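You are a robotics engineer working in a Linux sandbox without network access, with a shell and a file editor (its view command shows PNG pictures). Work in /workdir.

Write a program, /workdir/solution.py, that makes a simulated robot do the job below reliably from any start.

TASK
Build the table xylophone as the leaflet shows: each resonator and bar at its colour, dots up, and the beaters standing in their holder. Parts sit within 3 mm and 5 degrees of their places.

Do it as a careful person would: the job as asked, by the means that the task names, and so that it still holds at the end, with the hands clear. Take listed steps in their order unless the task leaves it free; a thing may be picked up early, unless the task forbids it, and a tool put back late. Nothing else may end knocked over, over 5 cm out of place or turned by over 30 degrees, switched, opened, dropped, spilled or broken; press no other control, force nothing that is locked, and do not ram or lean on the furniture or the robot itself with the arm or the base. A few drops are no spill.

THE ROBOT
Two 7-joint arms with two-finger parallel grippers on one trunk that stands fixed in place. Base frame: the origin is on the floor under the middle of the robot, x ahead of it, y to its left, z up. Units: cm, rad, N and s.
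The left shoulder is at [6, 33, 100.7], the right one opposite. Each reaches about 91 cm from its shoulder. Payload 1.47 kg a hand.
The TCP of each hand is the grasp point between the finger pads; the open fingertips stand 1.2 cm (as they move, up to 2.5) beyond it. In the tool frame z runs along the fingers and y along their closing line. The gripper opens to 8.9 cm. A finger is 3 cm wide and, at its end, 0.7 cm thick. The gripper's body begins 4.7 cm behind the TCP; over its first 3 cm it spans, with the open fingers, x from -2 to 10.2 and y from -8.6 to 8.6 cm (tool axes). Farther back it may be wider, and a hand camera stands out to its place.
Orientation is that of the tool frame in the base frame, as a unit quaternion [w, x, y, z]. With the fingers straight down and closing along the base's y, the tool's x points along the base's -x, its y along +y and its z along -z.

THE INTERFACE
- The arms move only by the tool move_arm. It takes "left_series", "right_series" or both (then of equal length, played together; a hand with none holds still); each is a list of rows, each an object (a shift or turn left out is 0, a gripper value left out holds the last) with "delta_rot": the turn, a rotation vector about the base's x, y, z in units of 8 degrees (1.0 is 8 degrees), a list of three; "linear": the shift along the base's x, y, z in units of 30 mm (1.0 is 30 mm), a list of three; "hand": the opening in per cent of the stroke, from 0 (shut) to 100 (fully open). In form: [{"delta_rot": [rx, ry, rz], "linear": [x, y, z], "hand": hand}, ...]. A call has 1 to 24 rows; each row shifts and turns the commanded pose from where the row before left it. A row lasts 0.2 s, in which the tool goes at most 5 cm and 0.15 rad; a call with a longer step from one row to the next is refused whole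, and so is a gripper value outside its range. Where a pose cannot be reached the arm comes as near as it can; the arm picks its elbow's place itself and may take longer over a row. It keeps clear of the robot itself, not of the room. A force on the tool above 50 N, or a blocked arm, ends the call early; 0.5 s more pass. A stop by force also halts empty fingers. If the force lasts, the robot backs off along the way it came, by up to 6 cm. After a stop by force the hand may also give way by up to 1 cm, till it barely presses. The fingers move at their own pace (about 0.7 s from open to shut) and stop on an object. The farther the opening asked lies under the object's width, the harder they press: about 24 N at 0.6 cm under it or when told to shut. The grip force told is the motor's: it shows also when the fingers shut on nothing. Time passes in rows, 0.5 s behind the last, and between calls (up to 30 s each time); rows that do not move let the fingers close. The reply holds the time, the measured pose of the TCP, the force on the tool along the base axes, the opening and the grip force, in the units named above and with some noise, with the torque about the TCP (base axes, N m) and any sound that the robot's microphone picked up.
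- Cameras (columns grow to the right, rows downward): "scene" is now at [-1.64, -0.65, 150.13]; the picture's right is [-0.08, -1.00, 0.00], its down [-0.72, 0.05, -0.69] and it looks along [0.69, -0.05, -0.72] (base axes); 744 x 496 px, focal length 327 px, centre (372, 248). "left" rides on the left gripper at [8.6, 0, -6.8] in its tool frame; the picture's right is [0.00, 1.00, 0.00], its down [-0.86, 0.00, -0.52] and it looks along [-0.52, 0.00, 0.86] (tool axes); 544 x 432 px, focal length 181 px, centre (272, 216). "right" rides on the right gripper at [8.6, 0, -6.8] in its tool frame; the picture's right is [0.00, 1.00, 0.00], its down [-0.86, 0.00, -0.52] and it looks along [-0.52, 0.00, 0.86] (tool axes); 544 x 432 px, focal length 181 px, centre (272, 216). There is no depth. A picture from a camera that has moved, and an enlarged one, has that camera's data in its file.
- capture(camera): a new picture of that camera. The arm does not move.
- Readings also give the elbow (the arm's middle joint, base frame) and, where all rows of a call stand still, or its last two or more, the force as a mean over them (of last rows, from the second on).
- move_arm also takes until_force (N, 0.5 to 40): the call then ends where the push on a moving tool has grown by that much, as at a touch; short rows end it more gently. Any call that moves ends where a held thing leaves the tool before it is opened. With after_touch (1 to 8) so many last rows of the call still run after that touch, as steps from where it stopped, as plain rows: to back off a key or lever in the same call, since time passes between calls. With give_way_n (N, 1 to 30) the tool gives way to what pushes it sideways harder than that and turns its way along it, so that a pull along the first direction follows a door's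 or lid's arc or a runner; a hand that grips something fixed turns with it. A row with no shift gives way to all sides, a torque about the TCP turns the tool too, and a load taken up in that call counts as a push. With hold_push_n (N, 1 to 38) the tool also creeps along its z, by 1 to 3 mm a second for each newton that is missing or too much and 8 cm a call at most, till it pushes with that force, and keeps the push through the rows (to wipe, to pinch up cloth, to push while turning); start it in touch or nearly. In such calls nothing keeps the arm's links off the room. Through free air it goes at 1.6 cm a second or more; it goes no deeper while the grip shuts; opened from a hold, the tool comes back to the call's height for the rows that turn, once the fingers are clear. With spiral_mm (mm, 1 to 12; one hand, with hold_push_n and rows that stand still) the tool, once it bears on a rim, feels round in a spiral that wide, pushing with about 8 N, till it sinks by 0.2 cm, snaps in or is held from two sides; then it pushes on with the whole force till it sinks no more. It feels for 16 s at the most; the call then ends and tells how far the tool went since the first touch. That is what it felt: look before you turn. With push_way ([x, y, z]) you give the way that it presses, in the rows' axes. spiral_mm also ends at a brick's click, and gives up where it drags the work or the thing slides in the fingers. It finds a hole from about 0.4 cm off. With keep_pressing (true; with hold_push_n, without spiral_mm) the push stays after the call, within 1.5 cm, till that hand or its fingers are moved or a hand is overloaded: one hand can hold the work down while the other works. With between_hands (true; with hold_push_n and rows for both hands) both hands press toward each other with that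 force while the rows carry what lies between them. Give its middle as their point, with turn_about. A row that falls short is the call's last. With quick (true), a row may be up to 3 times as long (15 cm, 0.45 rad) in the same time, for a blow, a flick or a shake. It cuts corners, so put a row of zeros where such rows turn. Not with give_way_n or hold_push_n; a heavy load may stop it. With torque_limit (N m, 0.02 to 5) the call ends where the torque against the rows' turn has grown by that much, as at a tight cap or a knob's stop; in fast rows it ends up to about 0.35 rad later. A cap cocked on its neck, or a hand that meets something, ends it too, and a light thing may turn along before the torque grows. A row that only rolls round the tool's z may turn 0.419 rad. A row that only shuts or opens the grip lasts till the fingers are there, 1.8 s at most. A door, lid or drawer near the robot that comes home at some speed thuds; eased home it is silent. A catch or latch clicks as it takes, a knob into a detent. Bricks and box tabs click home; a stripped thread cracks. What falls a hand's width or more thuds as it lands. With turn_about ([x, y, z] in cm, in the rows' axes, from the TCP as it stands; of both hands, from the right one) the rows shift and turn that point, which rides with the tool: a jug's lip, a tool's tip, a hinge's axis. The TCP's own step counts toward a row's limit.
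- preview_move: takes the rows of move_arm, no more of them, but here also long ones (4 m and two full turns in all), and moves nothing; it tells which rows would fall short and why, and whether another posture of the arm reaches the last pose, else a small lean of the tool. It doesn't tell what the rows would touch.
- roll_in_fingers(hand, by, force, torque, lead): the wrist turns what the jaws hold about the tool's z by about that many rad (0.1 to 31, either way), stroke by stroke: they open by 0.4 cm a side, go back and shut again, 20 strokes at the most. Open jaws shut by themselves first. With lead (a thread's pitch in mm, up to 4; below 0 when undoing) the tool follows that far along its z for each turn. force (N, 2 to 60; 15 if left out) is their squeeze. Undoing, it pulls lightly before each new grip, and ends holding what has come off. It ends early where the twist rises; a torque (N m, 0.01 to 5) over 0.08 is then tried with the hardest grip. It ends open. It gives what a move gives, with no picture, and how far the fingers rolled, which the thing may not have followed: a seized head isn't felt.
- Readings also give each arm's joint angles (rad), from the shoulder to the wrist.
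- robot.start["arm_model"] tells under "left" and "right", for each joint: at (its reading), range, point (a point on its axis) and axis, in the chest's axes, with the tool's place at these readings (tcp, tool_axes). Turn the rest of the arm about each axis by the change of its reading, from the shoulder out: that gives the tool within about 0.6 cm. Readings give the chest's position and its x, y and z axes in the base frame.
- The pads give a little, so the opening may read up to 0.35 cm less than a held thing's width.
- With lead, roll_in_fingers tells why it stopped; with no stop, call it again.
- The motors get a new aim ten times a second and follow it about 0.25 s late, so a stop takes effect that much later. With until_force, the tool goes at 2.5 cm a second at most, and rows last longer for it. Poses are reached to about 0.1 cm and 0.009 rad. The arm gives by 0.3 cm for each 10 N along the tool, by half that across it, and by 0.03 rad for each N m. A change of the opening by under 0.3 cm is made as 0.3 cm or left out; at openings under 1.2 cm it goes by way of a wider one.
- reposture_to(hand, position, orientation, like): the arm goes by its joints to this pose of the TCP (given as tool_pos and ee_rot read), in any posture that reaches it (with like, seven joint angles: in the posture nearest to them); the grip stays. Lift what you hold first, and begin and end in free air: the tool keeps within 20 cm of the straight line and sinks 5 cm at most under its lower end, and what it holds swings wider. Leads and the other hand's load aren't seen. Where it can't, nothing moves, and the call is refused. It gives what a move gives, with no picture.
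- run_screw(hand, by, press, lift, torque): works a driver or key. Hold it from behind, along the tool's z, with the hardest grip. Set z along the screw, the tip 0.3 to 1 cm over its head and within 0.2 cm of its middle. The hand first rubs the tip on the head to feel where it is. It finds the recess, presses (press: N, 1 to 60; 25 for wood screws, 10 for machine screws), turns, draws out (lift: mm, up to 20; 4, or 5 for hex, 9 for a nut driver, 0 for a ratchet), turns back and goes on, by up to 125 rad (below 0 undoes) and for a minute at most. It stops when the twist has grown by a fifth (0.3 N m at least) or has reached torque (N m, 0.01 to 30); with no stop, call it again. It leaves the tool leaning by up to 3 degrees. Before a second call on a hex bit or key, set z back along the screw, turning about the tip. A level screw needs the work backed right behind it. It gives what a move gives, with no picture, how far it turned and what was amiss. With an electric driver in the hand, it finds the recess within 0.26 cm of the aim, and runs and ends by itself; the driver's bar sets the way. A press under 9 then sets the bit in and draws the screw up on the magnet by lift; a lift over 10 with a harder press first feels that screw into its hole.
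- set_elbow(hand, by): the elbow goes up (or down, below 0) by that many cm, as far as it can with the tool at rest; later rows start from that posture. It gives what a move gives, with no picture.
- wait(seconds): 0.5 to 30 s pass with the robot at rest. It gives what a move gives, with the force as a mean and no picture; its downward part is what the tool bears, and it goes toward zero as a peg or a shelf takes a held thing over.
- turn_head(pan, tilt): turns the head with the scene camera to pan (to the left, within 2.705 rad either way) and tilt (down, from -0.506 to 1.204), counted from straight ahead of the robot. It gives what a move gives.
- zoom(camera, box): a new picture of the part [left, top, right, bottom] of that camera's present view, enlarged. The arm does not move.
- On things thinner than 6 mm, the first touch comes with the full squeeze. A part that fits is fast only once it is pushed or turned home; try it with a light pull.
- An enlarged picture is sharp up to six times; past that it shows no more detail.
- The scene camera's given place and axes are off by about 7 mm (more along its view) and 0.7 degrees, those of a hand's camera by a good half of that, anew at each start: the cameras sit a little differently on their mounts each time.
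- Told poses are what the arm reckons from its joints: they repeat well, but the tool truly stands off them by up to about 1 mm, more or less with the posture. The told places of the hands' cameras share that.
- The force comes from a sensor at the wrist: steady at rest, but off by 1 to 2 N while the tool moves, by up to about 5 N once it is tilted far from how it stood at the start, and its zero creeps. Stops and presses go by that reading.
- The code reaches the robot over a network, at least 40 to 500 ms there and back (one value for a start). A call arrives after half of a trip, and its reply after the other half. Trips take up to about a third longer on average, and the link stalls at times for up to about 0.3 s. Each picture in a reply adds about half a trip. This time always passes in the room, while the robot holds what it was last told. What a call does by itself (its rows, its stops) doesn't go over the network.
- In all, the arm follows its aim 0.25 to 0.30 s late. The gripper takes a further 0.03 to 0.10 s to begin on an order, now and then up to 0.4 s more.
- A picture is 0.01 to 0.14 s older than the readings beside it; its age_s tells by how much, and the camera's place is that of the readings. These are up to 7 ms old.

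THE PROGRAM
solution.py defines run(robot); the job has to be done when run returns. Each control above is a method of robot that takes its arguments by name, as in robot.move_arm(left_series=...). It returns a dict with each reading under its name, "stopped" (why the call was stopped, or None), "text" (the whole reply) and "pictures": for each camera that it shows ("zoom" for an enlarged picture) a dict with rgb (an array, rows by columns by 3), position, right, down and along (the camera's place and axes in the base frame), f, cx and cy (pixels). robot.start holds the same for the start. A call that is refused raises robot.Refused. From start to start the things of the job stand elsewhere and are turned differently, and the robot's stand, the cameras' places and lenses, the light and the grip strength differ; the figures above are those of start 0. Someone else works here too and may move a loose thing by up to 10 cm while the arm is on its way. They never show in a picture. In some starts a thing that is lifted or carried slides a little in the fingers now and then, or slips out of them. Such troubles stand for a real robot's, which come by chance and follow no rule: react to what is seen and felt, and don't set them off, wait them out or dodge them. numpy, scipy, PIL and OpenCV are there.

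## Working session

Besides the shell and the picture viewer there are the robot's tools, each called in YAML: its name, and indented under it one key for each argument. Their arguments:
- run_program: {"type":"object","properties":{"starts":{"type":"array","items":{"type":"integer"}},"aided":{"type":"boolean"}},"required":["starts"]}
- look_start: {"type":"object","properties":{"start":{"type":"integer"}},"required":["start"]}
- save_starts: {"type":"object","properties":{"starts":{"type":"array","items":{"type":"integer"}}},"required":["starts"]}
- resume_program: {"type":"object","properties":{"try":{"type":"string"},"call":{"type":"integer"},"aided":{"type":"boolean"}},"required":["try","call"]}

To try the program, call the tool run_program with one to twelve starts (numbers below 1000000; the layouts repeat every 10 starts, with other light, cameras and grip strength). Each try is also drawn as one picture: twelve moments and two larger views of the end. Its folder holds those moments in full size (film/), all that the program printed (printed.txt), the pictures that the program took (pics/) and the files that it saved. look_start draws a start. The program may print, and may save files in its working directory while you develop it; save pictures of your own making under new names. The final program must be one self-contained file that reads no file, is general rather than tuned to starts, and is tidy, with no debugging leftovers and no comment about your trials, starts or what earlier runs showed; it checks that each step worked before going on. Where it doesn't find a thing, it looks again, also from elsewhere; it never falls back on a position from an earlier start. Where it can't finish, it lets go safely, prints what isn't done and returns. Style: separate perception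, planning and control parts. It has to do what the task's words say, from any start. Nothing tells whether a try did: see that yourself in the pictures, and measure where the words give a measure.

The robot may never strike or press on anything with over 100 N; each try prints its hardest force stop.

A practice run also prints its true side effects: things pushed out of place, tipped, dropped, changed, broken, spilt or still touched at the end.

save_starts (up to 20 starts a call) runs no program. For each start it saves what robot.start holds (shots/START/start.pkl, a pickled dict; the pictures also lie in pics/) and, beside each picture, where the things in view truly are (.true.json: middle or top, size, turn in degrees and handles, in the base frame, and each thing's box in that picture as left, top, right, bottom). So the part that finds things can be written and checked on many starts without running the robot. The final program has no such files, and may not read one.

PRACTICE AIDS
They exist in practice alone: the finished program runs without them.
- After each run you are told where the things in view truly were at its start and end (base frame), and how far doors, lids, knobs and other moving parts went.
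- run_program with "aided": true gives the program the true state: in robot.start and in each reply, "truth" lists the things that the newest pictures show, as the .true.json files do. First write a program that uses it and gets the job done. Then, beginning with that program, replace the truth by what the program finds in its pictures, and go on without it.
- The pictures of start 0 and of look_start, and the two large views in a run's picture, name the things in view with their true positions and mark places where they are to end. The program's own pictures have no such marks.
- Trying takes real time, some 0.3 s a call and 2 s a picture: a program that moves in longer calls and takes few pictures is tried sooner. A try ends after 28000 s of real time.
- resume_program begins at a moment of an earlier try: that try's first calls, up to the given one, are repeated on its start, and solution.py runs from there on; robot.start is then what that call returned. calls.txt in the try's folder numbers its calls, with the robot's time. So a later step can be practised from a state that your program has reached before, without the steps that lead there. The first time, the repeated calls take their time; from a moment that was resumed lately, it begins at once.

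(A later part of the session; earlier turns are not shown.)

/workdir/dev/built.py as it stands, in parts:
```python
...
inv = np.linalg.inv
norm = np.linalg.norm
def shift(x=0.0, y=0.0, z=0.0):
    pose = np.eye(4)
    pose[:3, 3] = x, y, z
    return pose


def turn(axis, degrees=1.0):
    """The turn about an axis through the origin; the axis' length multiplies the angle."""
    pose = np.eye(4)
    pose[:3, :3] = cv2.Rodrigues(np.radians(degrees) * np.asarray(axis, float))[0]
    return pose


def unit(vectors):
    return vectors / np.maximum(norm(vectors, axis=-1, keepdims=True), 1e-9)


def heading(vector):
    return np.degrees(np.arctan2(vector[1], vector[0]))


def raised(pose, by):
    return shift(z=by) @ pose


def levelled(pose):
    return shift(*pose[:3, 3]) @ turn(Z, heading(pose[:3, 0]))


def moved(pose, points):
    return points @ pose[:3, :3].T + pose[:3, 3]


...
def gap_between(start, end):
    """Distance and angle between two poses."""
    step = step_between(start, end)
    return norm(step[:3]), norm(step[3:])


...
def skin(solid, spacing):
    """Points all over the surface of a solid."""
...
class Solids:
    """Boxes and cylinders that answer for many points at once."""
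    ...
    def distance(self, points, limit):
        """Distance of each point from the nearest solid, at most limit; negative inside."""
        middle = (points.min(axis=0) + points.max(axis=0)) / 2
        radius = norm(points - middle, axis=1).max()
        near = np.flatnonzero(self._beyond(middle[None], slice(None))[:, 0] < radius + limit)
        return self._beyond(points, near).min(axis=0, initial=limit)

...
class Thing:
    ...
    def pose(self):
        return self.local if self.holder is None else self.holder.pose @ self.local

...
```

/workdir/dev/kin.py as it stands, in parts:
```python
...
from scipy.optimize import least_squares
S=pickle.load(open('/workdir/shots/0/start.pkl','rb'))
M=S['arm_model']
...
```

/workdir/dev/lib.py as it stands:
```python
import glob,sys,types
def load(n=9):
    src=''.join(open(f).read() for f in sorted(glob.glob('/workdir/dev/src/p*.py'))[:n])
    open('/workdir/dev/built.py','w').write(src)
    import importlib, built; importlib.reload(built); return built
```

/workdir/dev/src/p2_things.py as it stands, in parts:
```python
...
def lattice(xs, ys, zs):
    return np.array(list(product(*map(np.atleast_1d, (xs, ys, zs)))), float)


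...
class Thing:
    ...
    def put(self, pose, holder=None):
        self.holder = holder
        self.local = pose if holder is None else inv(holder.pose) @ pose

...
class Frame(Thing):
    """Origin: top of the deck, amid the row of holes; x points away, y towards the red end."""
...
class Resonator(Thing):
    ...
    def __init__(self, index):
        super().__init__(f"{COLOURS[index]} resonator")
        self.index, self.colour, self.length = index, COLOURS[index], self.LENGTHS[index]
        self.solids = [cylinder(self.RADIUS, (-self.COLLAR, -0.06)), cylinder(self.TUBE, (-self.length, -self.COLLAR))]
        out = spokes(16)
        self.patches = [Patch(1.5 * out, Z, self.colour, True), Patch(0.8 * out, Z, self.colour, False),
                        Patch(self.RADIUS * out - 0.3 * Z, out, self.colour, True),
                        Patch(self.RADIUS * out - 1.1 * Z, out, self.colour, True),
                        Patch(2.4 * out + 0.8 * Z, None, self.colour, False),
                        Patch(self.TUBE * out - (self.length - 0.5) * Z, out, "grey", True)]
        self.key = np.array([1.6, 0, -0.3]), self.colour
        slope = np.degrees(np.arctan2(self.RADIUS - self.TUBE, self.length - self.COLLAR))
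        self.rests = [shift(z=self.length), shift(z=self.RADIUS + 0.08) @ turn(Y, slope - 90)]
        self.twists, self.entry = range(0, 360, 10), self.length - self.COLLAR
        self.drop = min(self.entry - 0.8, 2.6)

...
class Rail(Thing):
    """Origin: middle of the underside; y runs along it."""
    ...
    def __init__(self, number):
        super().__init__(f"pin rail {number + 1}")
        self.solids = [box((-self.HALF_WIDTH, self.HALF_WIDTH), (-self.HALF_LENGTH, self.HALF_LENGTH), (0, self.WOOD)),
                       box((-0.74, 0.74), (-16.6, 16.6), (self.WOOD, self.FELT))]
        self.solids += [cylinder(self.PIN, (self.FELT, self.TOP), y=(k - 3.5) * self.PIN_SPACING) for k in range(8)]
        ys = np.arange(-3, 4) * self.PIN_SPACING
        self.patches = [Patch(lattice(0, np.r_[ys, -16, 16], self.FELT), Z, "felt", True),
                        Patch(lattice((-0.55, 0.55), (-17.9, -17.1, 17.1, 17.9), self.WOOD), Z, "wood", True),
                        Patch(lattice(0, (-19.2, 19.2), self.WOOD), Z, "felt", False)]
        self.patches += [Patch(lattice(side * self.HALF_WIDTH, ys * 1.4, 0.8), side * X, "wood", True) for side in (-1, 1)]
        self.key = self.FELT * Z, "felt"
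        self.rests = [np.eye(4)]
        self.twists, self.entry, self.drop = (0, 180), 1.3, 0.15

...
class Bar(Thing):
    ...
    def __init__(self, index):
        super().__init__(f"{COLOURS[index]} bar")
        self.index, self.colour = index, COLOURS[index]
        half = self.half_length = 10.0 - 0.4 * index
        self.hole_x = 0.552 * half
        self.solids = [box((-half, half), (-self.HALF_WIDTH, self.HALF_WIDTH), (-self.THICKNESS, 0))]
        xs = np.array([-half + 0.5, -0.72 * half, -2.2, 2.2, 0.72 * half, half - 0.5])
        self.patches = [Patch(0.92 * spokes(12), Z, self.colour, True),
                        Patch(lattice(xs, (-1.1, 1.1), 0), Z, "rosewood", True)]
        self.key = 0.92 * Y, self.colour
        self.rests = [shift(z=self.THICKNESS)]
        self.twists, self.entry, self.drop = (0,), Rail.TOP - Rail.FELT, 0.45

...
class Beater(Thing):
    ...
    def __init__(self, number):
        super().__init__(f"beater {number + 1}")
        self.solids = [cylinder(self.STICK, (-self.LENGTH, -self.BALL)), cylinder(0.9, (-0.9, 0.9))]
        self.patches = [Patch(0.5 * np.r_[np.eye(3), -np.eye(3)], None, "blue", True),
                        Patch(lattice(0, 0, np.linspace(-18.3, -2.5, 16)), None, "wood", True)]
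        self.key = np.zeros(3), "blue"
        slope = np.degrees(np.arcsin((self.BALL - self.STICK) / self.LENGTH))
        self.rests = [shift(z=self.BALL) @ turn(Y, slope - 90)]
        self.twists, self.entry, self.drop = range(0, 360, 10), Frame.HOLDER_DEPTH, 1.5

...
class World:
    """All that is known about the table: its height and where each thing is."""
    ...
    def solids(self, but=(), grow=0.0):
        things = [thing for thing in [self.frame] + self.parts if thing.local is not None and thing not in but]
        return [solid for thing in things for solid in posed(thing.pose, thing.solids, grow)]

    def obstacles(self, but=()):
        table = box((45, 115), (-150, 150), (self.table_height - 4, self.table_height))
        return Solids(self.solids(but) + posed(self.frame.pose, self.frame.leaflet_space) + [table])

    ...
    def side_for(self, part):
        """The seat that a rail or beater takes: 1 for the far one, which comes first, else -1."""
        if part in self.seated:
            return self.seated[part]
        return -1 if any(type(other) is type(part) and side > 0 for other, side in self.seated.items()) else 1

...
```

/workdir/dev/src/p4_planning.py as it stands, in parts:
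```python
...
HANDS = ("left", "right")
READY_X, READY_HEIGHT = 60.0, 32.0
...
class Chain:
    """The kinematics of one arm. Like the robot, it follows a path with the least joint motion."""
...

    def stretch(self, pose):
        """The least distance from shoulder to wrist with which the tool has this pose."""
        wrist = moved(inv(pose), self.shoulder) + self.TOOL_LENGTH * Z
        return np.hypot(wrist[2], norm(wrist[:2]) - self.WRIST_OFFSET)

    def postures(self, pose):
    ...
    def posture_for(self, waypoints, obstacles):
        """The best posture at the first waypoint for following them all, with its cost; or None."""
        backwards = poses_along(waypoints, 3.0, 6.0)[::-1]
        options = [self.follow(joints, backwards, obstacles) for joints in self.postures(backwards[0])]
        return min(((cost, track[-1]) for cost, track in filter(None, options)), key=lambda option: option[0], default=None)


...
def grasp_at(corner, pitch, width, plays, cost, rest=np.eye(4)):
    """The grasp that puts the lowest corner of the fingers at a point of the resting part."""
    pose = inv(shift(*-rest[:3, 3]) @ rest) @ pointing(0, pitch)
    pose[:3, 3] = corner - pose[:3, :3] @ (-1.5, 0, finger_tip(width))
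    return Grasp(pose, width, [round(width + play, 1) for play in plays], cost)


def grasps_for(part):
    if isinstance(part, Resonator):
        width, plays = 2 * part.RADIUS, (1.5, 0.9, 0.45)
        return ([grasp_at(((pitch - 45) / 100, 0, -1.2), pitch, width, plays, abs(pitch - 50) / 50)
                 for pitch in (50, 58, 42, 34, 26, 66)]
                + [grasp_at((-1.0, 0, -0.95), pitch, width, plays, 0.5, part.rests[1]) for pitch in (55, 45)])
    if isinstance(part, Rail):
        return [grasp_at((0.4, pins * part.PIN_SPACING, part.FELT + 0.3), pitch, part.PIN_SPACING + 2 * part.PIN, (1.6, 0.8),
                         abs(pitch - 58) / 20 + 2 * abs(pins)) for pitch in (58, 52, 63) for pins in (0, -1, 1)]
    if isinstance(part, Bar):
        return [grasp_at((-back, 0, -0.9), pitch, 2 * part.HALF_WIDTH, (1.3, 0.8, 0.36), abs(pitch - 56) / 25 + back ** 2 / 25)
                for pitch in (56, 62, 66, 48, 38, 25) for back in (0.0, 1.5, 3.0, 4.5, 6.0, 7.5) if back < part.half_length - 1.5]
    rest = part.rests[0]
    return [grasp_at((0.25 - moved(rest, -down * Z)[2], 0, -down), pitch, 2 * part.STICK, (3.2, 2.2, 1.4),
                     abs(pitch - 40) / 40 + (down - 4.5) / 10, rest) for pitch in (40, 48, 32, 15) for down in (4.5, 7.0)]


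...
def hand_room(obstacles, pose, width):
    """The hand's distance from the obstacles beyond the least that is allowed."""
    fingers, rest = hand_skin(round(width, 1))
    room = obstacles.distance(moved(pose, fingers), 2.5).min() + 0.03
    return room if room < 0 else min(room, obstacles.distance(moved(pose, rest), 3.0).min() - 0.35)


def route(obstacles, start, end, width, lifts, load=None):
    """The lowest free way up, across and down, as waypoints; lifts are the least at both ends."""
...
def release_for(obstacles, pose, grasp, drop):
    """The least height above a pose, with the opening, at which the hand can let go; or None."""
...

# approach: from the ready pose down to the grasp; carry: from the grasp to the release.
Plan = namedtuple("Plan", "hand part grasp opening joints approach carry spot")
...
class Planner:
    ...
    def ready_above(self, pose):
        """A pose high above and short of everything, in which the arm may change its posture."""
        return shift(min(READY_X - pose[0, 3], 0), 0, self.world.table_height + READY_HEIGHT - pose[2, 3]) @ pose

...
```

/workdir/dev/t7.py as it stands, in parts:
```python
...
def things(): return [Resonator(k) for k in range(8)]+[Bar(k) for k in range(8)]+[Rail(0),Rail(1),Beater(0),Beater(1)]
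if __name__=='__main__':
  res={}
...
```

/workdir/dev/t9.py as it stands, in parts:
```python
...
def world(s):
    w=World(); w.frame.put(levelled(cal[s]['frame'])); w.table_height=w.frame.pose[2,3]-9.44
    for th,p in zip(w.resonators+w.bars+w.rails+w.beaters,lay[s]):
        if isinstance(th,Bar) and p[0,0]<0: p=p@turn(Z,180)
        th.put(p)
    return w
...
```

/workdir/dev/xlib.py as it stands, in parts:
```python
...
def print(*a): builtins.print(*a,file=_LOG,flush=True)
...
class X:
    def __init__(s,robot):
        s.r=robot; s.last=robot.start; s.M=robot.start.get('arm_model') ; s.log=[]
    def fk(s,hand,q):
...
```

View /workdir/dev/m1.png

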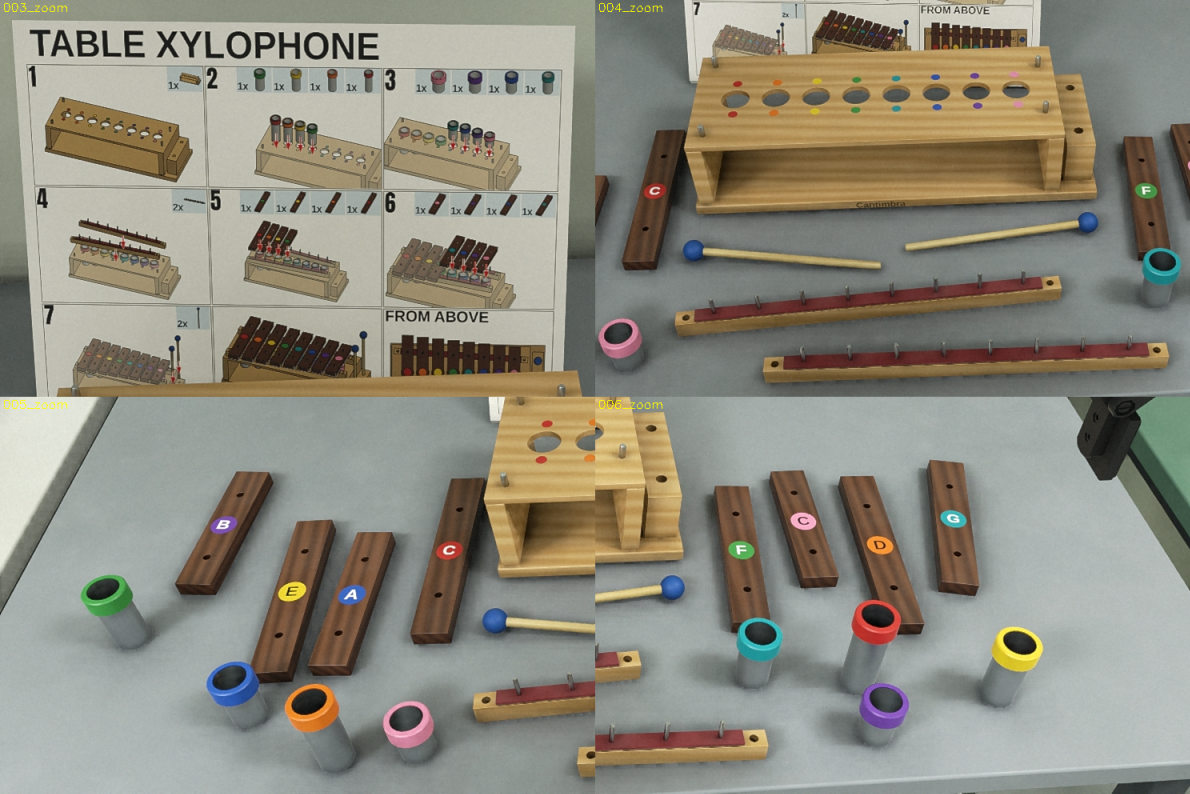

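View /workdir/dev/m2.png

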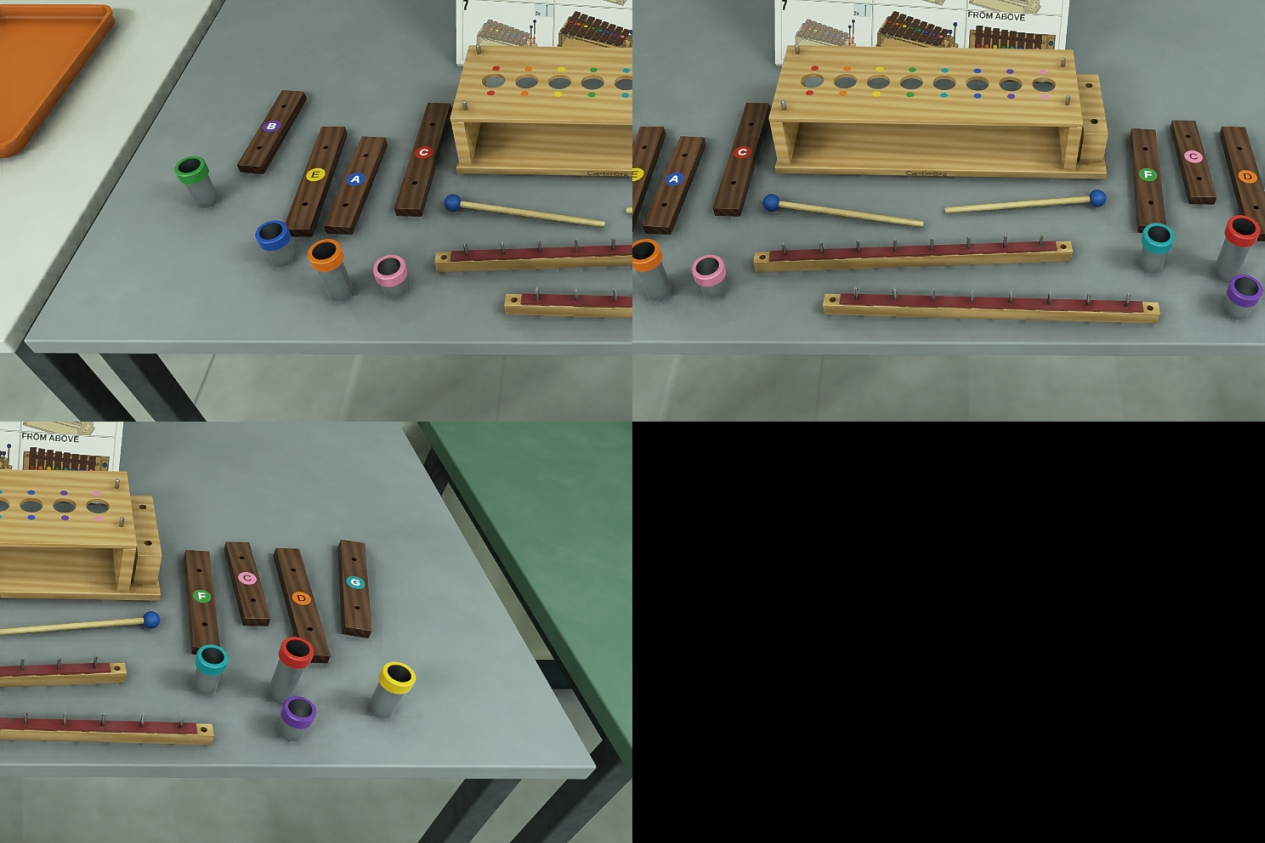

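```bash
cd /workdir/dev; cat > t12.py <<'E'
from t9 import *
for s in range(10,20):
    w=world(s); F=inv(w.frame.pose)
    o=[]
    for b in w.beaters:
        p=F@b.pose; tip=moved(p,-19.05*Z); o.append(f"ball {p[:2,3].round(1)} tip {tip[:2].round(1)}")
    print(s,w.frame.pose[:2,3].round(1),round(heading(w.frame.pose[:3,0]),1),*sorted(o),[ (F@r.pose)[:2,3].round(1).tolist() for r in w.rails])
E
OMP_NUM_THREADS=1 python3 t12.py; python3 - <<'E'
import json
for t in json.load(open('/workdir/shots/10/pics/000_scene.true.json'))['things'][:6]: print(t)
E
ls /workdir/runs/008_start0 /workdir/runs/008_start0/pics | head -60; cat /workdir/runs/008_start0/out.txt | cut -c1-220 | tail -32
```

```text
10 [82.1  2.3] -0.8 ball [-11.9 -21.4] tip [-13.8  -2.4] ball [-13.6  18.9] tip [-16.1   0.1] [[-28.8, -7.8], [-21.6, 0.9]]
11 [82.3  2.6] -2.5 ball [-11.6 -23.1] tip [-14.7  -4.3] ball [-12.7  17.5] tip [-17.   -1.1] [[-27.3, -2.6], [-22.3, -3.9]]
12 [78.1  2.9] -3.5 ball [-10.9 -23.6] tip [-12.7  -4.6] ball [-13.9  16. ] tip [-12.3  -3. ] [[-25.8, -5.2], [-17.2, -2.1]]
13 [78.8  1. ] 5.4 ball [-11.1  21. ] tip [-13.1   2.1] ball [-15.9 -18.6] tip [-13.1   0.2] [[-18.3, 0.7], [-22.5, 1.1]]
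14 [83.4  2.1] -1.2 ball [-15.  -22.9] tip [-17.5  -4. ] ball [-17.8  16.9] tip [-12.   -1.2] [[-29.0, -13.1], [-23.4, -1.6]]
15 [77.3  1.1] 0.5 ball [-11.7 -21.7] tip [-11.9  -2.7] ball [-11.9  19.9] tip [-12.1   0.8] [[-22.2, -1.4], [-15.6, -0.4]]
16 [78.7  1.1] 1.5 ball [-11.   21.7] tip [-11.3   2.6] ball [-13.9 -22.5] tip [-13.3  -3.5] [[-22.2, 2.2], [-17.4, -0.8]]
17 [78.8  2.8] -0.2 ball [-11.9  16.7] tip [-14.9  -2.1] ball [-12.6 -23.5] tip [-11.3  -4.5] [[-26.4, -5.9], [-20.3, -3.2]]
18 [77.9  0.7] 1.3 ball [-13.4  20.2] tip [-12.6   1.1] ball [-13.9 -20.5] tip [-12.4  -1.5] [[-23.0, 1.2], [-17.9, -0.8]]
19 [82.4  2.3] 10.1 ball [-13.3  19.5] tip [-15.8   0.6] ball [-20.4 -19.8] tip [-17.3  -1. ] [[-22.6, -2.2], [-28.3, 3.3]]
{'name': 'xylophone frame', 'centre': [81.9, 0.4, 79.4], 'size': [42.4, 15.6, 10.7], 'yaw': -91.0, 'tilt': 0, 'foot_top_z': [74.0, 84.7], 'box': [286, 182, 420, 235]}
{'name': 'pin rail', 'centre': [53.0, -5.2, 76.0], 'size': [36.8, 1.6, 4.1], 'yaw': -92.0, 'tilt': 0, 'foot_top_z': [74.0, 78.1], 'box': [311, 276, 442, 289]}
{'name': 'pin rail', 'centre': [60.4, 3.5, 76.0], 'size': [36.8, 1.6, 4.1], 'yaw': -87.0, 'tilt': 0, 'foot_top_z': [74.0, 78.1], 'box': [282, 254, 407, 274]}
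{'name': 'red resonator', 'centre': [58.8, -32.7, 78.1], 'size': [3.5, 3.3, 8.2], 'yaw': 87.0, 'tilt': 0, 'foot_top_z': [74.0, 82.2], 'box': [462, 244, 479, 270]}
{'name': 'red dot bar', 'centre': [77.4, 26.3, 74.7], 'size': [3.2, 20.0, 1.4], 'yaw': -92.0, 'tilt': 0, 'foot_top_z': [74.0, 75.4], 'box': [265, 207, 287, 252]}
{'name': 'orange resonator', 'centre': [55.8, 32.3, 77.6], 'size': [3.5, 3.3, 7.3], 'yaw': 85.0, 'tilt': 0, 'foot_top_z': [74.0, 81.3], 'box': [231, 263, 250, 287]}
/workdir/runs/008_start0:
calls.txt
film
film.png
log.pkl
out.txt
pics
printed.txt
solution.py

/workdir/runs/008_start0/pics:
000_left.json
000_left.png
000_right.json
000_right.png
000_scene.json
000_scene.png
005_left.json
005_left.png
008_left.json
008_left.png
009_zoom.json
009_zoom.png
018_left.json
018_left.png
019_zoom.json
019_zoom.png
024_left.json
024_left.png
029_left.json
029_left.png
035_left.json
035_left.png
037_left.json
037_left.png
045_left.json
045_left.png
046_zoom.json
046_zoom.png
048_zoom.json
048_zoom.png
049_zoom.json
049_zoom.png
056_left.json
056_left.png
059_left.json
059_left.png
062_scene.json
062_scene.png
063_zoom.json
063_zoom.png
grip 2.6 3.47 19.4
left t 14.1 to [55.009 32.2   95.956] err [-0.009 -0.01   0.034] [ 0.249 -0.055 -0.263] q [0.037, -0.176, 0.019, 2.738, 0.134, -0.293, -0.098] F [0.1, 1.1, 0.4] w 3.47 
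left t 17.8 to [81.386 12.816 95.296] err [0.074 0.144 0.024] [-0.126  0.019 -0.311] q [0.7, 0.77, -0.501, 1.475, 0.869, 0.147, -0.508] F [0.0, 1.0, -0.1] w 3.47 
left t 19.5 to [81.386 12.816 93.296] err [-0.036 -0.176 -0.076] [-0.216  0.027  0.151] q [0.686, 0.798, -0.464, 1.477, 0.887, 0.103, -0.518] F [0.1, 0.9, 0.2] w 3.47 
left t 20.4 to [81.386 12.816 93.296] err [-0.026  0.004  0.044] [0.304 0.086 0.133] q [0.689, 0.798, -0.473, 1.478, 0.88, 0.106, -0.515] F [0.3, 0.8, -0.1] w 3.47 
left t 21.4 to [81.386 12.816 93.296] err [ 0.014  0.004 -0.006] [-0.161  0.022  0.303] q [0.679, 0.796, -0.461, 1.477, 0.885, 0.105, -0.522] F [0.2, 1.0, 0.4] w 3.47 
left t 22.4 to [81.386 12.816 93.296] err [0.004 0.004 0.004] [-0.117  0.122 -0.315] q [0.668, 0.791, -0.445, 1.477, 0.888, 0.103, -0.539] F [0.4, 1.1, 0.3] w 3.47 
left t 27.3 to [81.386 12.816 86.296] err [0.044 0.014 0.214] [ 0.072 -0.256  0.295] q [0.55, 0.894, -0.251, 1.447, 0.934, -0.052, -0.646] F [-1.0, 1.4, 2.9] w 3.47 
grip 4.0 4.0 0.0
left t 29.9 to [81.386 12.816 94.296] err [-0.016  0.034 -0.006] [ 0.08   0.001 -0.215] q [0.679, 0.775, -0.463, 1.484, 0.845, 0.115, -0.501] F [0.5, 0.7, 0.7] w 4.0 
left t 32.5 to [60. 15. 95.] err [-0.06  0.07  0.  ] [ 0.102 -0.026  0.053] q [1.079, 0.257, -0.468, 2.318, 1.121, -0.475, -0.586] F [0.8, 1.4, 0.5] w 4.0 
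ik [ 0.773  0.576  0.146  1.988  1.362 -0.838 -0.71 ] 0.0007191039310430076
left t 34.3 to [58.   3.4 90. ] err [ 0.04  0.   -0.02] [-0.274 -0.06   0.061] q [0.777, 0.576, 0.143, 1.988, 1.36, -0.838, -0.703] F [0.3, 1.5, 0.2] w 4.0 
left t 35.6 to [59.456  3.355 82.747] err [-0.016 -0.035  0.073] [ 0.186 -0.205  0.185] q [0.771, 0.771, 0.113, 1.95, 1.19, -0.867, -0.51] F [0.0, 1.7, 1.0] w 6.2 
left t 36.9 to [59.456  3.355 81.247] err [-0.016  0.045 -0.017] [ 0.149  0.362 -0.485] q [0.764, 0.801, 0.112, 1.953, 1.15, -0.866, -0.469] F [0.1, 1.6, 0.7] w 6.2 
left t 37.8 to [59.456  3.355 81.247] err [-0.036  0.055 -0.047] [ 0.238 -0.048  0.083] q [0.768, 0.81, 0.11, 1.948, 1.154, -0.878, -0.464] F [0.2, 1.3, 0.7] w 6.2 
left t 39.1 to [59.456  3.355 78.747] err [ 0.074 -0.135 -0.037] [-0.43  -0.064  0.106] q [0.766, 0.878, 0.108, 1.925, 1.107, -0.894, -0.4] F [0.1, 1.4, 0.7] w 6.2 
grip 3.6 4.59 21.6
left t 42.5 to [59.456  3.355 92.747] err [-0.046  0.015 -0.027] [-0.374 -0.063  0.006] q [0.777, 0.541, 0.12, 1.92, 1.449, -0.796, -0.836] F [0.3, 1.5, 0.1] w 4.59 
left t 45.0 to [85.729  2.157 92.387] err [-7.359  0.483  0.123] [ 0.141 -0.059  2.061] q [0.489, 1.241, 0.508, 0.515, 1.773, -0.778, -2.009] F [-0.1, 1.5, -0.8] w 4.59 
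left t 45.9 to [85.729  2.157 90.387] err [-7.329  0.453  2.073] [ 0.141 -0.059  2.061] q [0.489, 1.243, 0.504, 0.518, 1.772, -0.775, -2.005] F [0.1, 1.4, -0.7] w 4.59 
left t 46.8 to [85.729  2.157 90.387] err [-7.249  0.443  2.013] [ 0.192 -0.161  1.962] q [0.49, 1.257, 0.518, 0.489, 1.77, -0.778, -2.025] F [0.1, 1.4, -0.6] w 4.59 
left t 47.7 to [85.729  2.157 90.387] err [-7.189  0.443  1.973] [ 0.092 -0.157  1.906] q [0.49, 1.258, 0.524, 0.489, 1.763, -0.778, -2.023] F [0.0, 1.1, -0.4] w 4.59 
left t 48.7 to [85.729  2.157 90.387] err [-7.189  0.443  2.013] [ 0.092 -0.157  1.906] q [0.489, 1.257, 0.524, 0.49, 1.763, -0.778, -2.023] F [0.2, 1.2, -0.3] w 4.59 
left t 49.6 to [85.729  2.157 90.387] err [-7.189  0.453  2.013] [ 0.092 -0.157  1.906] q [0.489, 1.257, 0.524, 0.49, 1.763, -0.778, -2.023] F [0.2, 1.3, -0.4] w 4.59 
left t 51.6 to [85.729  2.157 90.387] err [-7.189  0.443  2.013] [ 0.092 -0.157  1.906] q [0.489, 1.257, 0.524, 0.49, 1.763, -0.778, -2.023] F [0.2, 1.1, -0.4] w 4.59 
left t 52.5 to [85.729  2.157 90.137] err [-7.099  0.453  2.233] [ 0.042 -0.311  1.75 ] q [0.487, 1.258, 0.527, 0.489, 1.759, -0.775, -2.023] F [0.2, 1.5, -0.3] w 4.59 
left t 53.7 to [85.729  2.157 89.887] err [-7.019  0.543  2.433] [ 0.042 -0.311  1.75 ] q [0.471, 1.253, 0.569, 0.52, 1.702, -0.78, -1.997] F [0.3, 1.7, -0.2] w 4.59 
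left t 56.3 to [85.729  2.157 88.087] err [-6.649  0.613  3.783] [ 0.049 -0.724  1.237] q [0.461, 1.288, 0.653, 0.48, 1.63, -0.787, -2.021] F [0.1, 1.3, -0.4] w 4.59 
grip 5.4 5.39 0.1
left t 58.6 to [85.729  2.157 94.387] err [-6.639  0.623 -2.547] [ 0.049 -0.724  1.237] q [0.461, 1.29, 0.653, 0.478, 1.63, -0.787, -2.021] F [0.1, 1.3, 0.4] w 5.39 
left t 62.6 to [ 55.  33. 100.] err [-0.04  0.04 -0.13] [-0.048 -0.055  0.104] q [0.026, -0.279, 0.113, 2.665, 0.641, -0.14, -0.522] F [-0.3, 0.5, 0.1] w 5.39 
```

```bash
cd /workdir/dev; python3 - <<'E'
import re
s=open('src/p4_planning.py').read()
head=s[:s.index('# approach: from the ready pose')]
head=head.replace('''    def stretch(self, pose):
        """The least distance from shoulder to wrist with which the tool has this pose."""
        wrist = moved(inv(pose), self.shoulder) + self.TOOL_LENGTH * Z
        return np.hypot(wrist[2], norm(wrist[:2]) - self.WRIST_OFFSET)
''','''    def strain(self, poses):
        """How uncomfortable each pose of the tool is; infinite where it is of no use."""
        reach, fingers = poses[..., :3, 3] - self.shoulder, poses[..., :3, 2]
        along = (reach * fingers).sum(axis=-1)
        across = norm(reach - along[..., None] * fingers, axis=-1)
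        stretch = np.hypot(along - self.TOOL_LENGTH, across - self.WRIST_OFFSET)
        slant = norm(fingers[..., :2], axis=-1) - (fingers[..., :2] * unit(reach[..., :2])).sum(axis=-1)
        roll = np.abs(poses[..., 2, 1])
        usable = (stretch < self.LONGEST_STRETCH) & (slant < 1.0) & (fingers[..., 2] < -0.3) & (roll < 0.45)
        return np.where(usable, np.maximum(stretch - 59, 0) ** 2 / 25 + 1.5 * slant + roll, np.inf)
''')
head=head.replace('''    return [grasp_at((0.25 - moved(rest, -down * Z)[2], 0, -down), pitch, 2 * part.STICK, (3.2, 2.2, 1.4),
                     abs(pitch - 40) / 40 + (down - 4.5) / 10, rest) for pitch in (40, 48, 32, 15) for down in (4.5, 7.0)]
''','''    return [grasp_at((floor - moved(rest, -down * Z)[2], 0, -down), pitch, 2 * part.STICK, (2.4, 1.6, 1.0),
                     abs(pitch - 42) / 40 + abs(down - 8) / 15 + 2 * (floor - 0.2), rest)
            for pitch in (42, 52, 30) for down in (8.0, 5.5, 3.6) for floor in (0.2, 0.45, 0.65)]
''')
tail='''def ready_above(pose, table_height):
    """A pose high above and short of everything, in which the arm may change its posture."""
    return shift(min(READY_X - pose[0, 3], 0), 0, table_height + READY_HEIGHT - pose[2, 3]) @ pose


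# approach: from the ready pose down to the grasp; carry: from the grasp to the release.
Plan = namedtuple("Plan", "cost hand part grasp opening joints approach carry spot")
Option = namedtuple("Option", "cost pose opening")


class Planner:
    """Plans the moves of one part while all the others stay where they are."""

    def __init__(self, world, chains, part):
        self.world, self.chains, self.part = world, chains, part
        self.obstacles, self.grasps = world.obstacles([part]), grasps_for(part)
        self.points = np.concatenate([skin(solid, 1.0) for solid in part.solids])
        twists = np.array([turn(Z, twist) for twist in part.twists])
        self.tools = twists @ np.array([grasp.pose for grasp in self.grasps])[:, None]
        self.known = {}

    def _pick(self, tool, grasp):
        for opening in grasp.openings:
            room = hand_room(self.obstacles, tool, opening)
            if room > 0.12:
                return Option(0.7 * np.exp(-room / 0.3) + 0.3 * np.exp(grasp.width - opening), tool, opening)
        return None

    def _place(self, tool, grasp, drop):
        release = release_for(self.obstacles, tool, grasp, drop)
        if not release:
            return None
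        height, opening, room = release
        return Option(0.25 * height + 0.3 * np.exp(-room / 0.3), raised(tool, height), opening)

    def _options(self, hand, index, pose, drop=None):
        """The few most comfortable ways to take the part at a pose or, given a drop, to leave it."""
        key = hand, index, pose.tobytes(), drop
        if key not in self.known:
            tools, grasp = pose @ self.tools[index], self.grasps[index]
            strains, self.known[key] = self.chains[hand].strain(tools), []
            for strain, tool in sorted(zip(strains, tools), key=lambda pair: pair[0]):
                if strain == np.inf or len(self.known[key]) == 5:
                    break
                option = self._pick(tool, grasp) if drop is None else self._place(tool, grasp, drop)
                if option:
                    self.known[key].append(option._replace(cost=option.cost + strain))
        return self.known[key]

    def _bounds(self, start, goal):
        """For each hand and grasp, a lower bound on the cost of a transfer from reach alone."""
        costs = np.array([grasp.cost for grasp in self.grasps])
        return np.array([costs + sum(self.chains[hand].strain(pose @ self.tools).min(axis=1) for pose in (start, goal))
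                         for hand in HANDS])

    def _pairings(self, start, goal, drop, limit):
        """The ways to take the part at the start and let it go at the goal, cheapest first."""
        bounds, found = self._bounds(start, goal), []
        for bound, (side, index) in sorted(zip(bounds.ravel(), np.ndindex(bounds.shape))) + [(limit, (0, 0))]:
            found.sort(key=lambda pairing: pairing[0])
            while found and found[0][0] < min(bound + 0.6, limit):
                yield found.pop(0)
            if bound >= limit:
                return
            hand, grasp = HANDS[side], self.grasps[index]
            for pick in self._options(hand, index, start):
                found += [(grasp.cost + pick.cost + place.cost + gap_between(pick.pose, place.pose)[1] / 300, hand, grasp, pick, place)
                          for place in self._options(hand, index, goal, drop)]

    def transfer(self, start, spot=None, limit=10.0):
        """A plan that takes the part from the start to its seat, or to a spot on the table; or None."""
        part, tried = self.part, []
        goal, entry, drop = (self.world.seat(part), part.entry, part.drop) if spot is None else (spot, 0.0, 0.15)
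        for cost, hand, grasp, pick, place in self._pairings(start, goal, drop, limit):
            if any(hand == other and gap_between(pick.pose, a)[1] + gap_between(place.pose, b)[1] < 15
                   and gap_between(pick.pose, a)[0] < 1 for other, a, b in tried):
                continue
            tried.append((hand, pick.pose, place.pose))
            carry = route(self.obstacles, pick.pose, place.pose, grasp.width, (2.0, entry + 1.5), moved(inv(grasp.pose), self.points))
            ready = ready_above(pick.pose, self.world.table_height)
            approach = carry and route(self.obstacles, ready, pick.pose, pick.opening, (0, 9.0))
            posture = approach and self.chains[hand].posture_for(approach + carry[1:], self.obstacles)
            if posture:
                return Plan(cost, hand, part, grasp, pick.opening, posture[1], approach, carry, spot)
            if len(tried) > 14:
                break
        return None

    def spots(self, area):
        """Resting poses within the area (a polygon), each with its distance from the other things."""
        part, height = self.part, self.world.table_height
        rest = raised(part.rests[0], height)
        shape = moved(rest, np.concatenate([skin(solid, 2.5) for solid in part.solids]))
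        middle = (shape.min(axis=0) + shape.max(axis=0)) / 2 * (1, 1, 0)
        others, found = Solids(self.world.solids([part])), []
        for place, yaw in product(lattice(np.arange(50, 80, 2.5), np.arange(-42, 43, 6), 0), part.yaws):
            move = shift(*place) @ turn(Z, yaw) @ shift(*-middle)
            points = moved(move, shape)
            ends = points[np.r_[points[:, :2].argmin(axis=0), points[:, :2].argmax(axis=0)], :2]
            if all(cv2.pointPolygonTest(area, tuple(end), True) > -0.5 for end in ends):
                found.append((move @ rest, others.distance(points, 5.0).min()))
        return [(spot, room) for spot, room in found if room > 2.0]

    def by_way_of_table(self, area, limit):
        """A plan that lays the part on a spot from which it can be taken to its seat; or None."""
        start, seat = self.part.pose, self.world.seat(self.part)
        ranked = [(self._bounds(start, spot).min() + self._bounds(spot, seat).min() + 3 / room, spot)
                  for spot, room in self.spots(area)]
        for bound, spot in sorted(ranked, key=lambda option: option[0])[:20]:
            plan = bound < np.inf and self.transfer(spot, limit=limit) and self.transfer(start, spot, limit)
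            if plan:
                return plan
        return None
'''
open('src/p4_planning.py','w').write(head+tail)
s=open('src/p2_things.py').read()
s=s.replace("        self.twists, self.entry = range(0, 360, 10), self.length - self.COLLAR\n","        self.twists, self.yaws, self.entry = range(0, 360, 10), (0,), self.length - self.COLLAR\n")
s=s.replace("self.twists, self.entry, self.drop = (0, 180), 1.3, 0.15","self.twists, self.yaws, self.entry, self.drop = (0, 180), (-15, 0, 15), 1.3, 0.15")
s=s.replace("self.twists, self.entry, self.drop = (0,), Rail.TOP - Rail.FELT, 0.45","self.twists, self.yaws, self.entry, self.drop = (0,), range(-45, 46, 15), Rail.TOP - Rail.FELT, 0.45")
s=s.replace("self.twists, self.entry, self.drop = range(0, 360, 10), Frame.HOLDER_DEPTH, 1.5","self.twists, self.yaws, self.entry, self.drop = range(0, 360, 10), range(-80, 81, 20), Frame.HOLDER_DEPTH, 1.5")
open('src/p2_things.py','w').write(s)
E
cat > t9.py <<'E'
import lib; B=lib.load(4); from built import *
import pickle,time,sys
np.set_printoptions(precision=2,suppress=True,linewidth=170)
cal=pickle.load(open('cal.pkl','rb')); lay=pickle.load(open('lay.pkl','rb'))
S=pickle.load(open('/workdir/shots/0/start.pkl','rb'))
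chains={h:Chain(S['arm_model'][h],np.array(S['chest position'])) for h in HANDS}
def world(s):
    w=World(); w.frame.put(levelled(cal[s]['frame'])); w.table_height=w.frame.pose[2,3]-9.44
    for th,p in zip(w.resonators+w.bars+w.rails+w.beaters,lay[s]):
        if isinstance(th,Bar) and p[0,0]<0: p=p@turn(Z,180)
        th.put(p)
    return w
def desc(T): return f"az{heading(T[:3,2]):.0f} p{np.degrees(np.arccos(-T[2,2])):.0f} r{np.degrees(np.arcsin(T[2,1])):.0f}"
def show(p,t): 
    print(f"  {p.part.name:16s}{p.hand[0]} {'STAGE '+str(p.spot[:2,3].round(0)) if p.spot is not None else ''} c{p.cost:.1f}/{p.grasp.cost:.1f} pick {desc(p.carry[0])} o{p.opening} place {desc(p.carry[-1])} lift{p.carry[1][2,3]-p.carry[0][2,3]:.0f} {time.time()-t:.1f}s")
def seat(w,p): side=w.side_for(p); p.put(w.seat(p),w.frame); w.seated[p]=side
def sim(w,verbose=True,skip=0):
    area=cv2.convexHull(np.concatenate([moved(p.pose,skin(p.solids[0],9))[:,:2] for p in w.parts]).astype(np.float32)); st=[]
    for k,step in enumerate((w.resonators[:4],w.resonators[4:],sorted(w.rails,key=lambda r:r.pose[0,3]),w.bars[:4],w.bars[4:],sorted(w.beaters,key=lambda r:r.pose[1,3]))):
        todo=list(step)
        if k<skip: [seat(w,p) for p in todo]; continue
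        while todo:
            t=time.time(); Ps=[Planner(w,chains,p) for p in todo]; plan=None
            for limit in (3.0,10):
                plan=plan or next(filter(None,(P.transfer(P.part.pose,limit=limit) for P in Ps)),None) or next(filter(None,(P.by_way_of_table(area,limit) for P in Ps)),None)
            if not plan: print('  FAIL',[p.name for p in todo],round(time.time()-t)); 
            elif verbose or plan.spot is not None or plan.cost>2: show(plan,t)
            for p in ([plan.part] if plan else list(todo)):
                if plan and plan.spot is not None: p.put(plan.spot)
                else: seat(w,p); todo.remove(p)
if __name__=='__main__':
    for s in map(int,sys.argv[3:]): print(s); sim(world(s),int(sys.argv[1]),int(sys.argv[2]))
E
export OMP_NUM_THREADS=1; python3 -c "import lib; lib.load(4)"; (timeout 500 python3 t9.py 1 5 10 11 12 13 14 > o1 2>&1 & sleep 2; timeout 500 python3 t9.py 1 5 15 16 17 18 19 > o2 2>&1; wait); cat o1 o2
```

```text
10
  beater 2        r  c2.5/0.8 pick az84 p43 r10 o2.4 place az9 p46 r0 lift28 0.6s
  beater 1        l  c3.0/1.1 pick az-82 p31 r-10 o2.4 place az-31 p58 r0 lift24 0.5s
11
  beater 2        r  c2.4/0.7 pick az86 p43 r10 o2.4 place az7 p46 r0 lift26 0.4s
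  beater 1        l STAGE [ 58. -18.] c2.8/0.9 pick az-86 p46 r-20 o1.8 place az-40 p42 r0 lift2 4.2s
  beater 1        r  c1.2/0.0 pick az-40 p42 r0 o3.2 place az17 p46 r0 lift17 0.3s
12
  beater 1        r  c2.5/0.8 pick az81 p43 r10 o2.4 place az7 p46 r0 lift28 0.5s
  beater 2        l  c2.5/0.8 pick az-78 p43 r-10 o2.4 place az-33 p46 r0 lift24 0.7s
13
  beater 2        r  c1.4/0.0 pick az87 p42 r0 o3.2 place az15 p46 r0 lift24 0.4s
  beater 1        l STAGE [54. 21.] c2.5/0.5 pick az-91 p52 r-0 o3.2 place az20 p52 r0 lift15 1.6s
  beater 1        r  c1.1/0.0 pick az20 p42 r0 o3.2 place az15 p46 r0 lift24 0.3s
14
  beater 1        r  c1.6/0.0 pick az97 p42 r0 o3.2 place az9 p46 r0 lift23 0.3s
  beater 2        l  c2.3/0.5 pick az-74 p30 r0 o3.2 place az-31 p58 r0 lift22 0.4s
15
  beater 1        r  c2.5/0.8 pick az80 p43 r10 o2.4 place az1 p46 r0 lift28 0.6s
  beater 2        l  c3.0/1.1 pick az-70 p46 r-20 o1.8 place az-39 p46 r0 lift24 0.6s
16
  beater 2        r  c1.7/0.2 pick az89 p42 r-0 o3.2 place az1 p46 r0 lift26 0.3s
  beater 1        l  c2.5/0.3 pick az-89 p42 r-0 o2.4 place az-39 p46 r0 lift26 0.4s
17
  beater 2        r  c1.8/0.3 pick az86 p42 r-0 o3.2 place az10 p46 r0 lift28 0.4s
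  FAIL ['beater 1'] 20
18
  beater 2        r  c1.8/0.3 pick az87 p42 r0 o3.2 place az1 p46 r0 lift28 0.4s
  beater 1        l  c2.2/0.3 pick az-86 p42 r-0 o3.2 place az-39 p46 r0 lift24 0.5s
19
  beater 2        r  c1.6/0.0 pick az91 p42 r0 o3.2 place az10 p46 r0 lift24 0.4s
  beater 1        l STAGE [ 54. -21.] c2.2/0.7 pick az-77 p43 r-10 o2.4 place az-20 p42 r0 lift6 1.8s
  beater 1        r  c1.1/0.0 pick az-20 p42 r0 o3.2 place az20 p46 r0 lift16 0.3s
```

```bash
cd /workdir/dev; cat > t10.py <<'E'
from t9 import *
w=world(17)
for p in w.resonators+w.rails+w.bars+[w.beaters[1]]: seat(w,p)
P=Planner(w,chains,w.beaters[0]); st=P.part.pose
for i,g in enumerate(P.grasps):
    tools=st@P.tools[i]; s=chains['left'].strain(tools)
    print(i,round(g.cost,1),[(desc(T),round(x,1),round(hand_room(P.obstacles,T,g.openings[-1]),2)) for x,T in zip(s,tools) if x<9])
E
OMP_NUM_THREADS=1 python3 t10.py | cut -c1-230
```

```text
0 0.0 [('az-99 p42 r0', np.float64(0.8), np.float64(-1.2)), ('az-110 p43 r10', np.float64(1.2), np.float64(-0.06)), ('az-119 p46 r20', np.float64(2.0), np.float64(-0.3)), ('az-79 p46 r-20', np.float64(0.9), np.float64(-0.3)), ('az
1 0.5 [('az-99 p42 r0', np.float64(0.8), np.float64(-1.19)), ('az-110 p43 r10', np.float64(1.2), np.float64(-1.98)), ('az-119 p46 r20', np.float64(2.0), np.float64(-0.06)), ('az-79 p46 r-20', np.float64(0.9), np.float64(-0.06)), (
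2 0.9 [('az-99 p42 r0', np.float64(0.8), np.float64(-1.19)), ('az-110 p43 r10', np.float64(1.2), np.float64(-2.01)), ('az-119 p46 r20', np.float64(2.1), np.float64(-2.95)), ('az-79 p46 r-20', np.float64(0.9), np.float64(-0.16)), (
3 0.2 [('az-99 p42 r0', np.float64(0.9), np.float64(-1.59)), ('az-110 p43 r10', np.float64(1.2), np.float64(-0.06)), ('az-119 p46 r20', np.float64(2.1), np.float64(-0.29)), ('az-79 p46 r-20', np.float64(0.9), np.float64(-0.29)), (
4 0.7 [('az-99 p42 r0', np.float64(0.9), np.float64(-1.59)), ('az-110 p43 r10', np.float64(1.2), np.float64(-2.36)), ('az-119 p46 r20', np.float64(2.2), np.float64(-0.06)), ('az-79 p46 r-20', np.float64(0.9), np.float64(-0.06)), (
5 1.1 [('az-99 p42 r0', np.float64(0.9), np.float64(-1.59)), ('az-110 p43 r10', np.float64(1.2), np.float64(-2.39)), ('az-119 p46 r20', np.float64(2.2), np.float64(-3.31)), ('az-79 p46 r-20', np.float64(0.9), np.float64(-0.34)), (
6 0.3 [('az-99 p42 r0', np.float64(0.9), np.float64(-1.89)), ('az-110 p43 r10', np.float64(1.3), np.float64(-0.06)), ('az-119 p46 r20', np.float64(2.2), np.float64(-0.29)), ('az-79 p46 r-20', np.float64(0.9), np.float64(-0.29)), (
7 0.8 [('az-99 p42 r0', np.float64(0.9), np.float64(-1.89)), ('az-110 p43 r10', np.float64(1.3), np.float64(-2.65)), ('az-119 p46 r20', np.float64(2.3), np.float64(-0.05)), ('az-79 p46 r-20', np.float64(0.9), np.float64(-0.05)), (
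8 1.2 [('az-99 p42 r0', np.float64(0.9), np.float64(-1.89)), ('az-110 p43 r10', np.float64(1.3), np.float64(-2.68)), ('az-119 p46 r20', np.float64(2.3), np.float64(-3.55)), ('az-79 p46 r-20', np.float64(0.9), np.float64(0.08)), ('
9 0.2 [('az-99 p52 r0', np.float64(1.0), np.float64(-1.34)), ('az-107 p53 r10', np.float64(1.3), np.float64(-0.05)), ('az-114 p55 r20', np.float64(2.0), np.float64(-0.3)), ('az-85 p55 r-20', np.float64(1.1), np.float64(-0.3)), ('a
10 0.8 [('az-99 p52 r0', np.float64(1.0), np.float64(-1.34)), ('az-107 p53 r10', np.float64(1.3), np.float64(-2.07)), ('az-114 p55 r20', np.float64(2.0), np.float64(-0.06)), ('az-85 p55 r-20', np.float64(1.1), np.float64(-0.06)), 
11 1.1 [('az-99 p52 r0', np.float64(1.0), np.float64(-1.33)), ('az-107 p53 r10', np.float64(1.3), np.float64(-2.1)), ('az-114 p55 r20', np.float64(2.0), np.float64(-3.03)), ('az-85 p55 r-20', np.float64(1.1), np.float64(-0.24)), (
12 0.4 [('az-99 p52 r0', np.float64(1.0), np.float64(-1.73)), ('az-107 p53 r10', np.float64(1.4), np.float64(-0.05)), ('az-114 p55 r20', np.float64(2.1), np.float64(-0.29)), ('az-85 p55 r-20', np.float64(1.1), np.float64(-0.29)), 
13 0.9 [('az-99 p52 r0', np.float64(1.0), np.float64(-1.73)), ('az-107 p53 r10', np.float64(1.4), np.float64(-2.45)), ('az-114 p55 r20', np.float64(2.1), np.float64(-0.06)), ('az-85 p55 r-20', np.float64(1.1), np.float64(-0.06)), 
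14 1.3 [('az-99 p52 r0', np.float64(1.0), np.float64(-1.73)), ('az-107 p53 r10', np.float64(1.4), np.float64(-2.48)), ('az-114 p55 r20', np.float64(2.1), np.float64(-3.29)), ('az-85 p55 r-20', np.float64(1.1), np.float64(0.05)), (
15 0.5 [('az-99 p52 r0', np.float64(1.1), np.float64(-1.9)), ('az-107 p53 r10', np.float64(1.4), np.float64(-0.05)), ('az-114 p55 r20', np.float64(2.3), np.float64(-0.29)), ('az-85 p55 r-20', np.float64(1.1), np.float64(-0.29)), (
16 1.0 [('az-99 p52 r0', np.float64(1.1), np.float64(-1.9)), ('az-107 p53 r10', np.float64(1.4), np.float64(-2.74)), ('az-114 p55 r20', np.float64(2.3), np.float64(-0.05)), ('az-85 p55 r-20', np.float64(1.1), np.float64(-0.05)), (
17 1.4 [('az-99 p52 r0', np.float64(1.1), np.float64(-1.9)), ('az-107 p53 r10', np.float64(1.4), np.float64(-2.77)), ('az-114 p55 r20', np.float64(2.3), np.float64(-3.03)), ('az-85 p55 r-20', np.float64(1.1), np.float64(-0.27)), (
18 0.3 [('az-99 p30 r0', np.float64(0.6), np.float64(-1.0)), ('az-116 p31 r10', np.float64(1.0), np.float64(-0.06)), ('az-129 p35 r20', np.float64(2.1), np.float64(-0.3)), ('az-69 p35 r-20', np.float64(0.6), np.float64(-0.3)), ('a
19 0.8 [('az-99 p30 r0', np.float64(0.6), np.float64(-0.99)), ('az-116 p31 r10', np.float64(1.0), np.float64(-1.94)), ('az-129 p35 r20', np.float64(2.2), np.float64(-0.07)), ('az-69 p35 r-20', np.float64(0.6), np.float64(-0.07)), 
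20 1.2 [('az-99 p30 r0', np.float64(0.6), np.float64(-0.99)), ('az-116 p31 r10', np.float64(1.0), np.float64(-1.97)), ('az-129 p35 r20', np.float64(2.2), np.float64(-2.86)), ('az-69 p35 r-20', np.float64(0.6), np.float64(-0.05)), 
21 0.5 [('az-99 p30 r0', np.float64(0.6), np.float64(-1.39)), ('az-116 p31 r10', np.float64(1.1), np.float64(-0.06)), ('az-129 p35 r20', np.float64(2.2), np.float64(-0.3)), ('az-69 p35 r-20', np.float64(0.7), np.float64(-0.3)), ('
22 1.0 [('az-99 p30 r0', np.float64(0.6), np.float64(-1.39)), ('az-116 p31 r10', np.float64(1.1), np.float64(-2.32)), ('az-129 p35 r20', np.float64(2.2), np.float64(-0.06)), ('az-69 p35 r-20', np.float64(0.7), np.float64(-0.06)), 
23 1.4 [('az-99 p30 r0', np.float64(0.6), np.float64(-1.39)), ('az-116 p31 r10', np.float64(1.1), np.float64(-2.35)), ('az-129 p35 r20', np.float64(2.2), np.float64(-3.16)), ('az-69 p35 r-20', np.float64(0.7), np.float64(-0.19)), 
24 0.6 [('az-99 p30 r0', np.float64(0.7), np.float64(-1.69)), ('az-116 p31 r10', np.float64(1.1), np.float64(-0.06)), ('az-129 p35 r20', np.float64(2.3), np.float64(-0.29)), ('az-69 p35 r-20', np.float64(0.7), np.float64(-0.29)), 
25 1.1 [('az-99 p30 r0', np.float64(0.7), np.float64(-1.69)), ('az-116 p31 r10', np.float64(1.1), np.float64(-2.6)), ('az-129 p35 r20', np.float64(2.3), np.float64(-0.06)), ('az-69 p35 r-20', np.float64(0.7), np.float64(-0.06)), (
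26 1.5 [('az-99 p30 r0', np.float64(0.7), np.float64(-1.69)), ('az-116 p31 r10', np.float64(1.1), np.float64(-2.64)), ('az-129 p35 r20', np.float64(2.3), np.float64(-3.44)), ('az-69 p35 r-20', np.float64(0.7), np.float64(-0.09)), 
```

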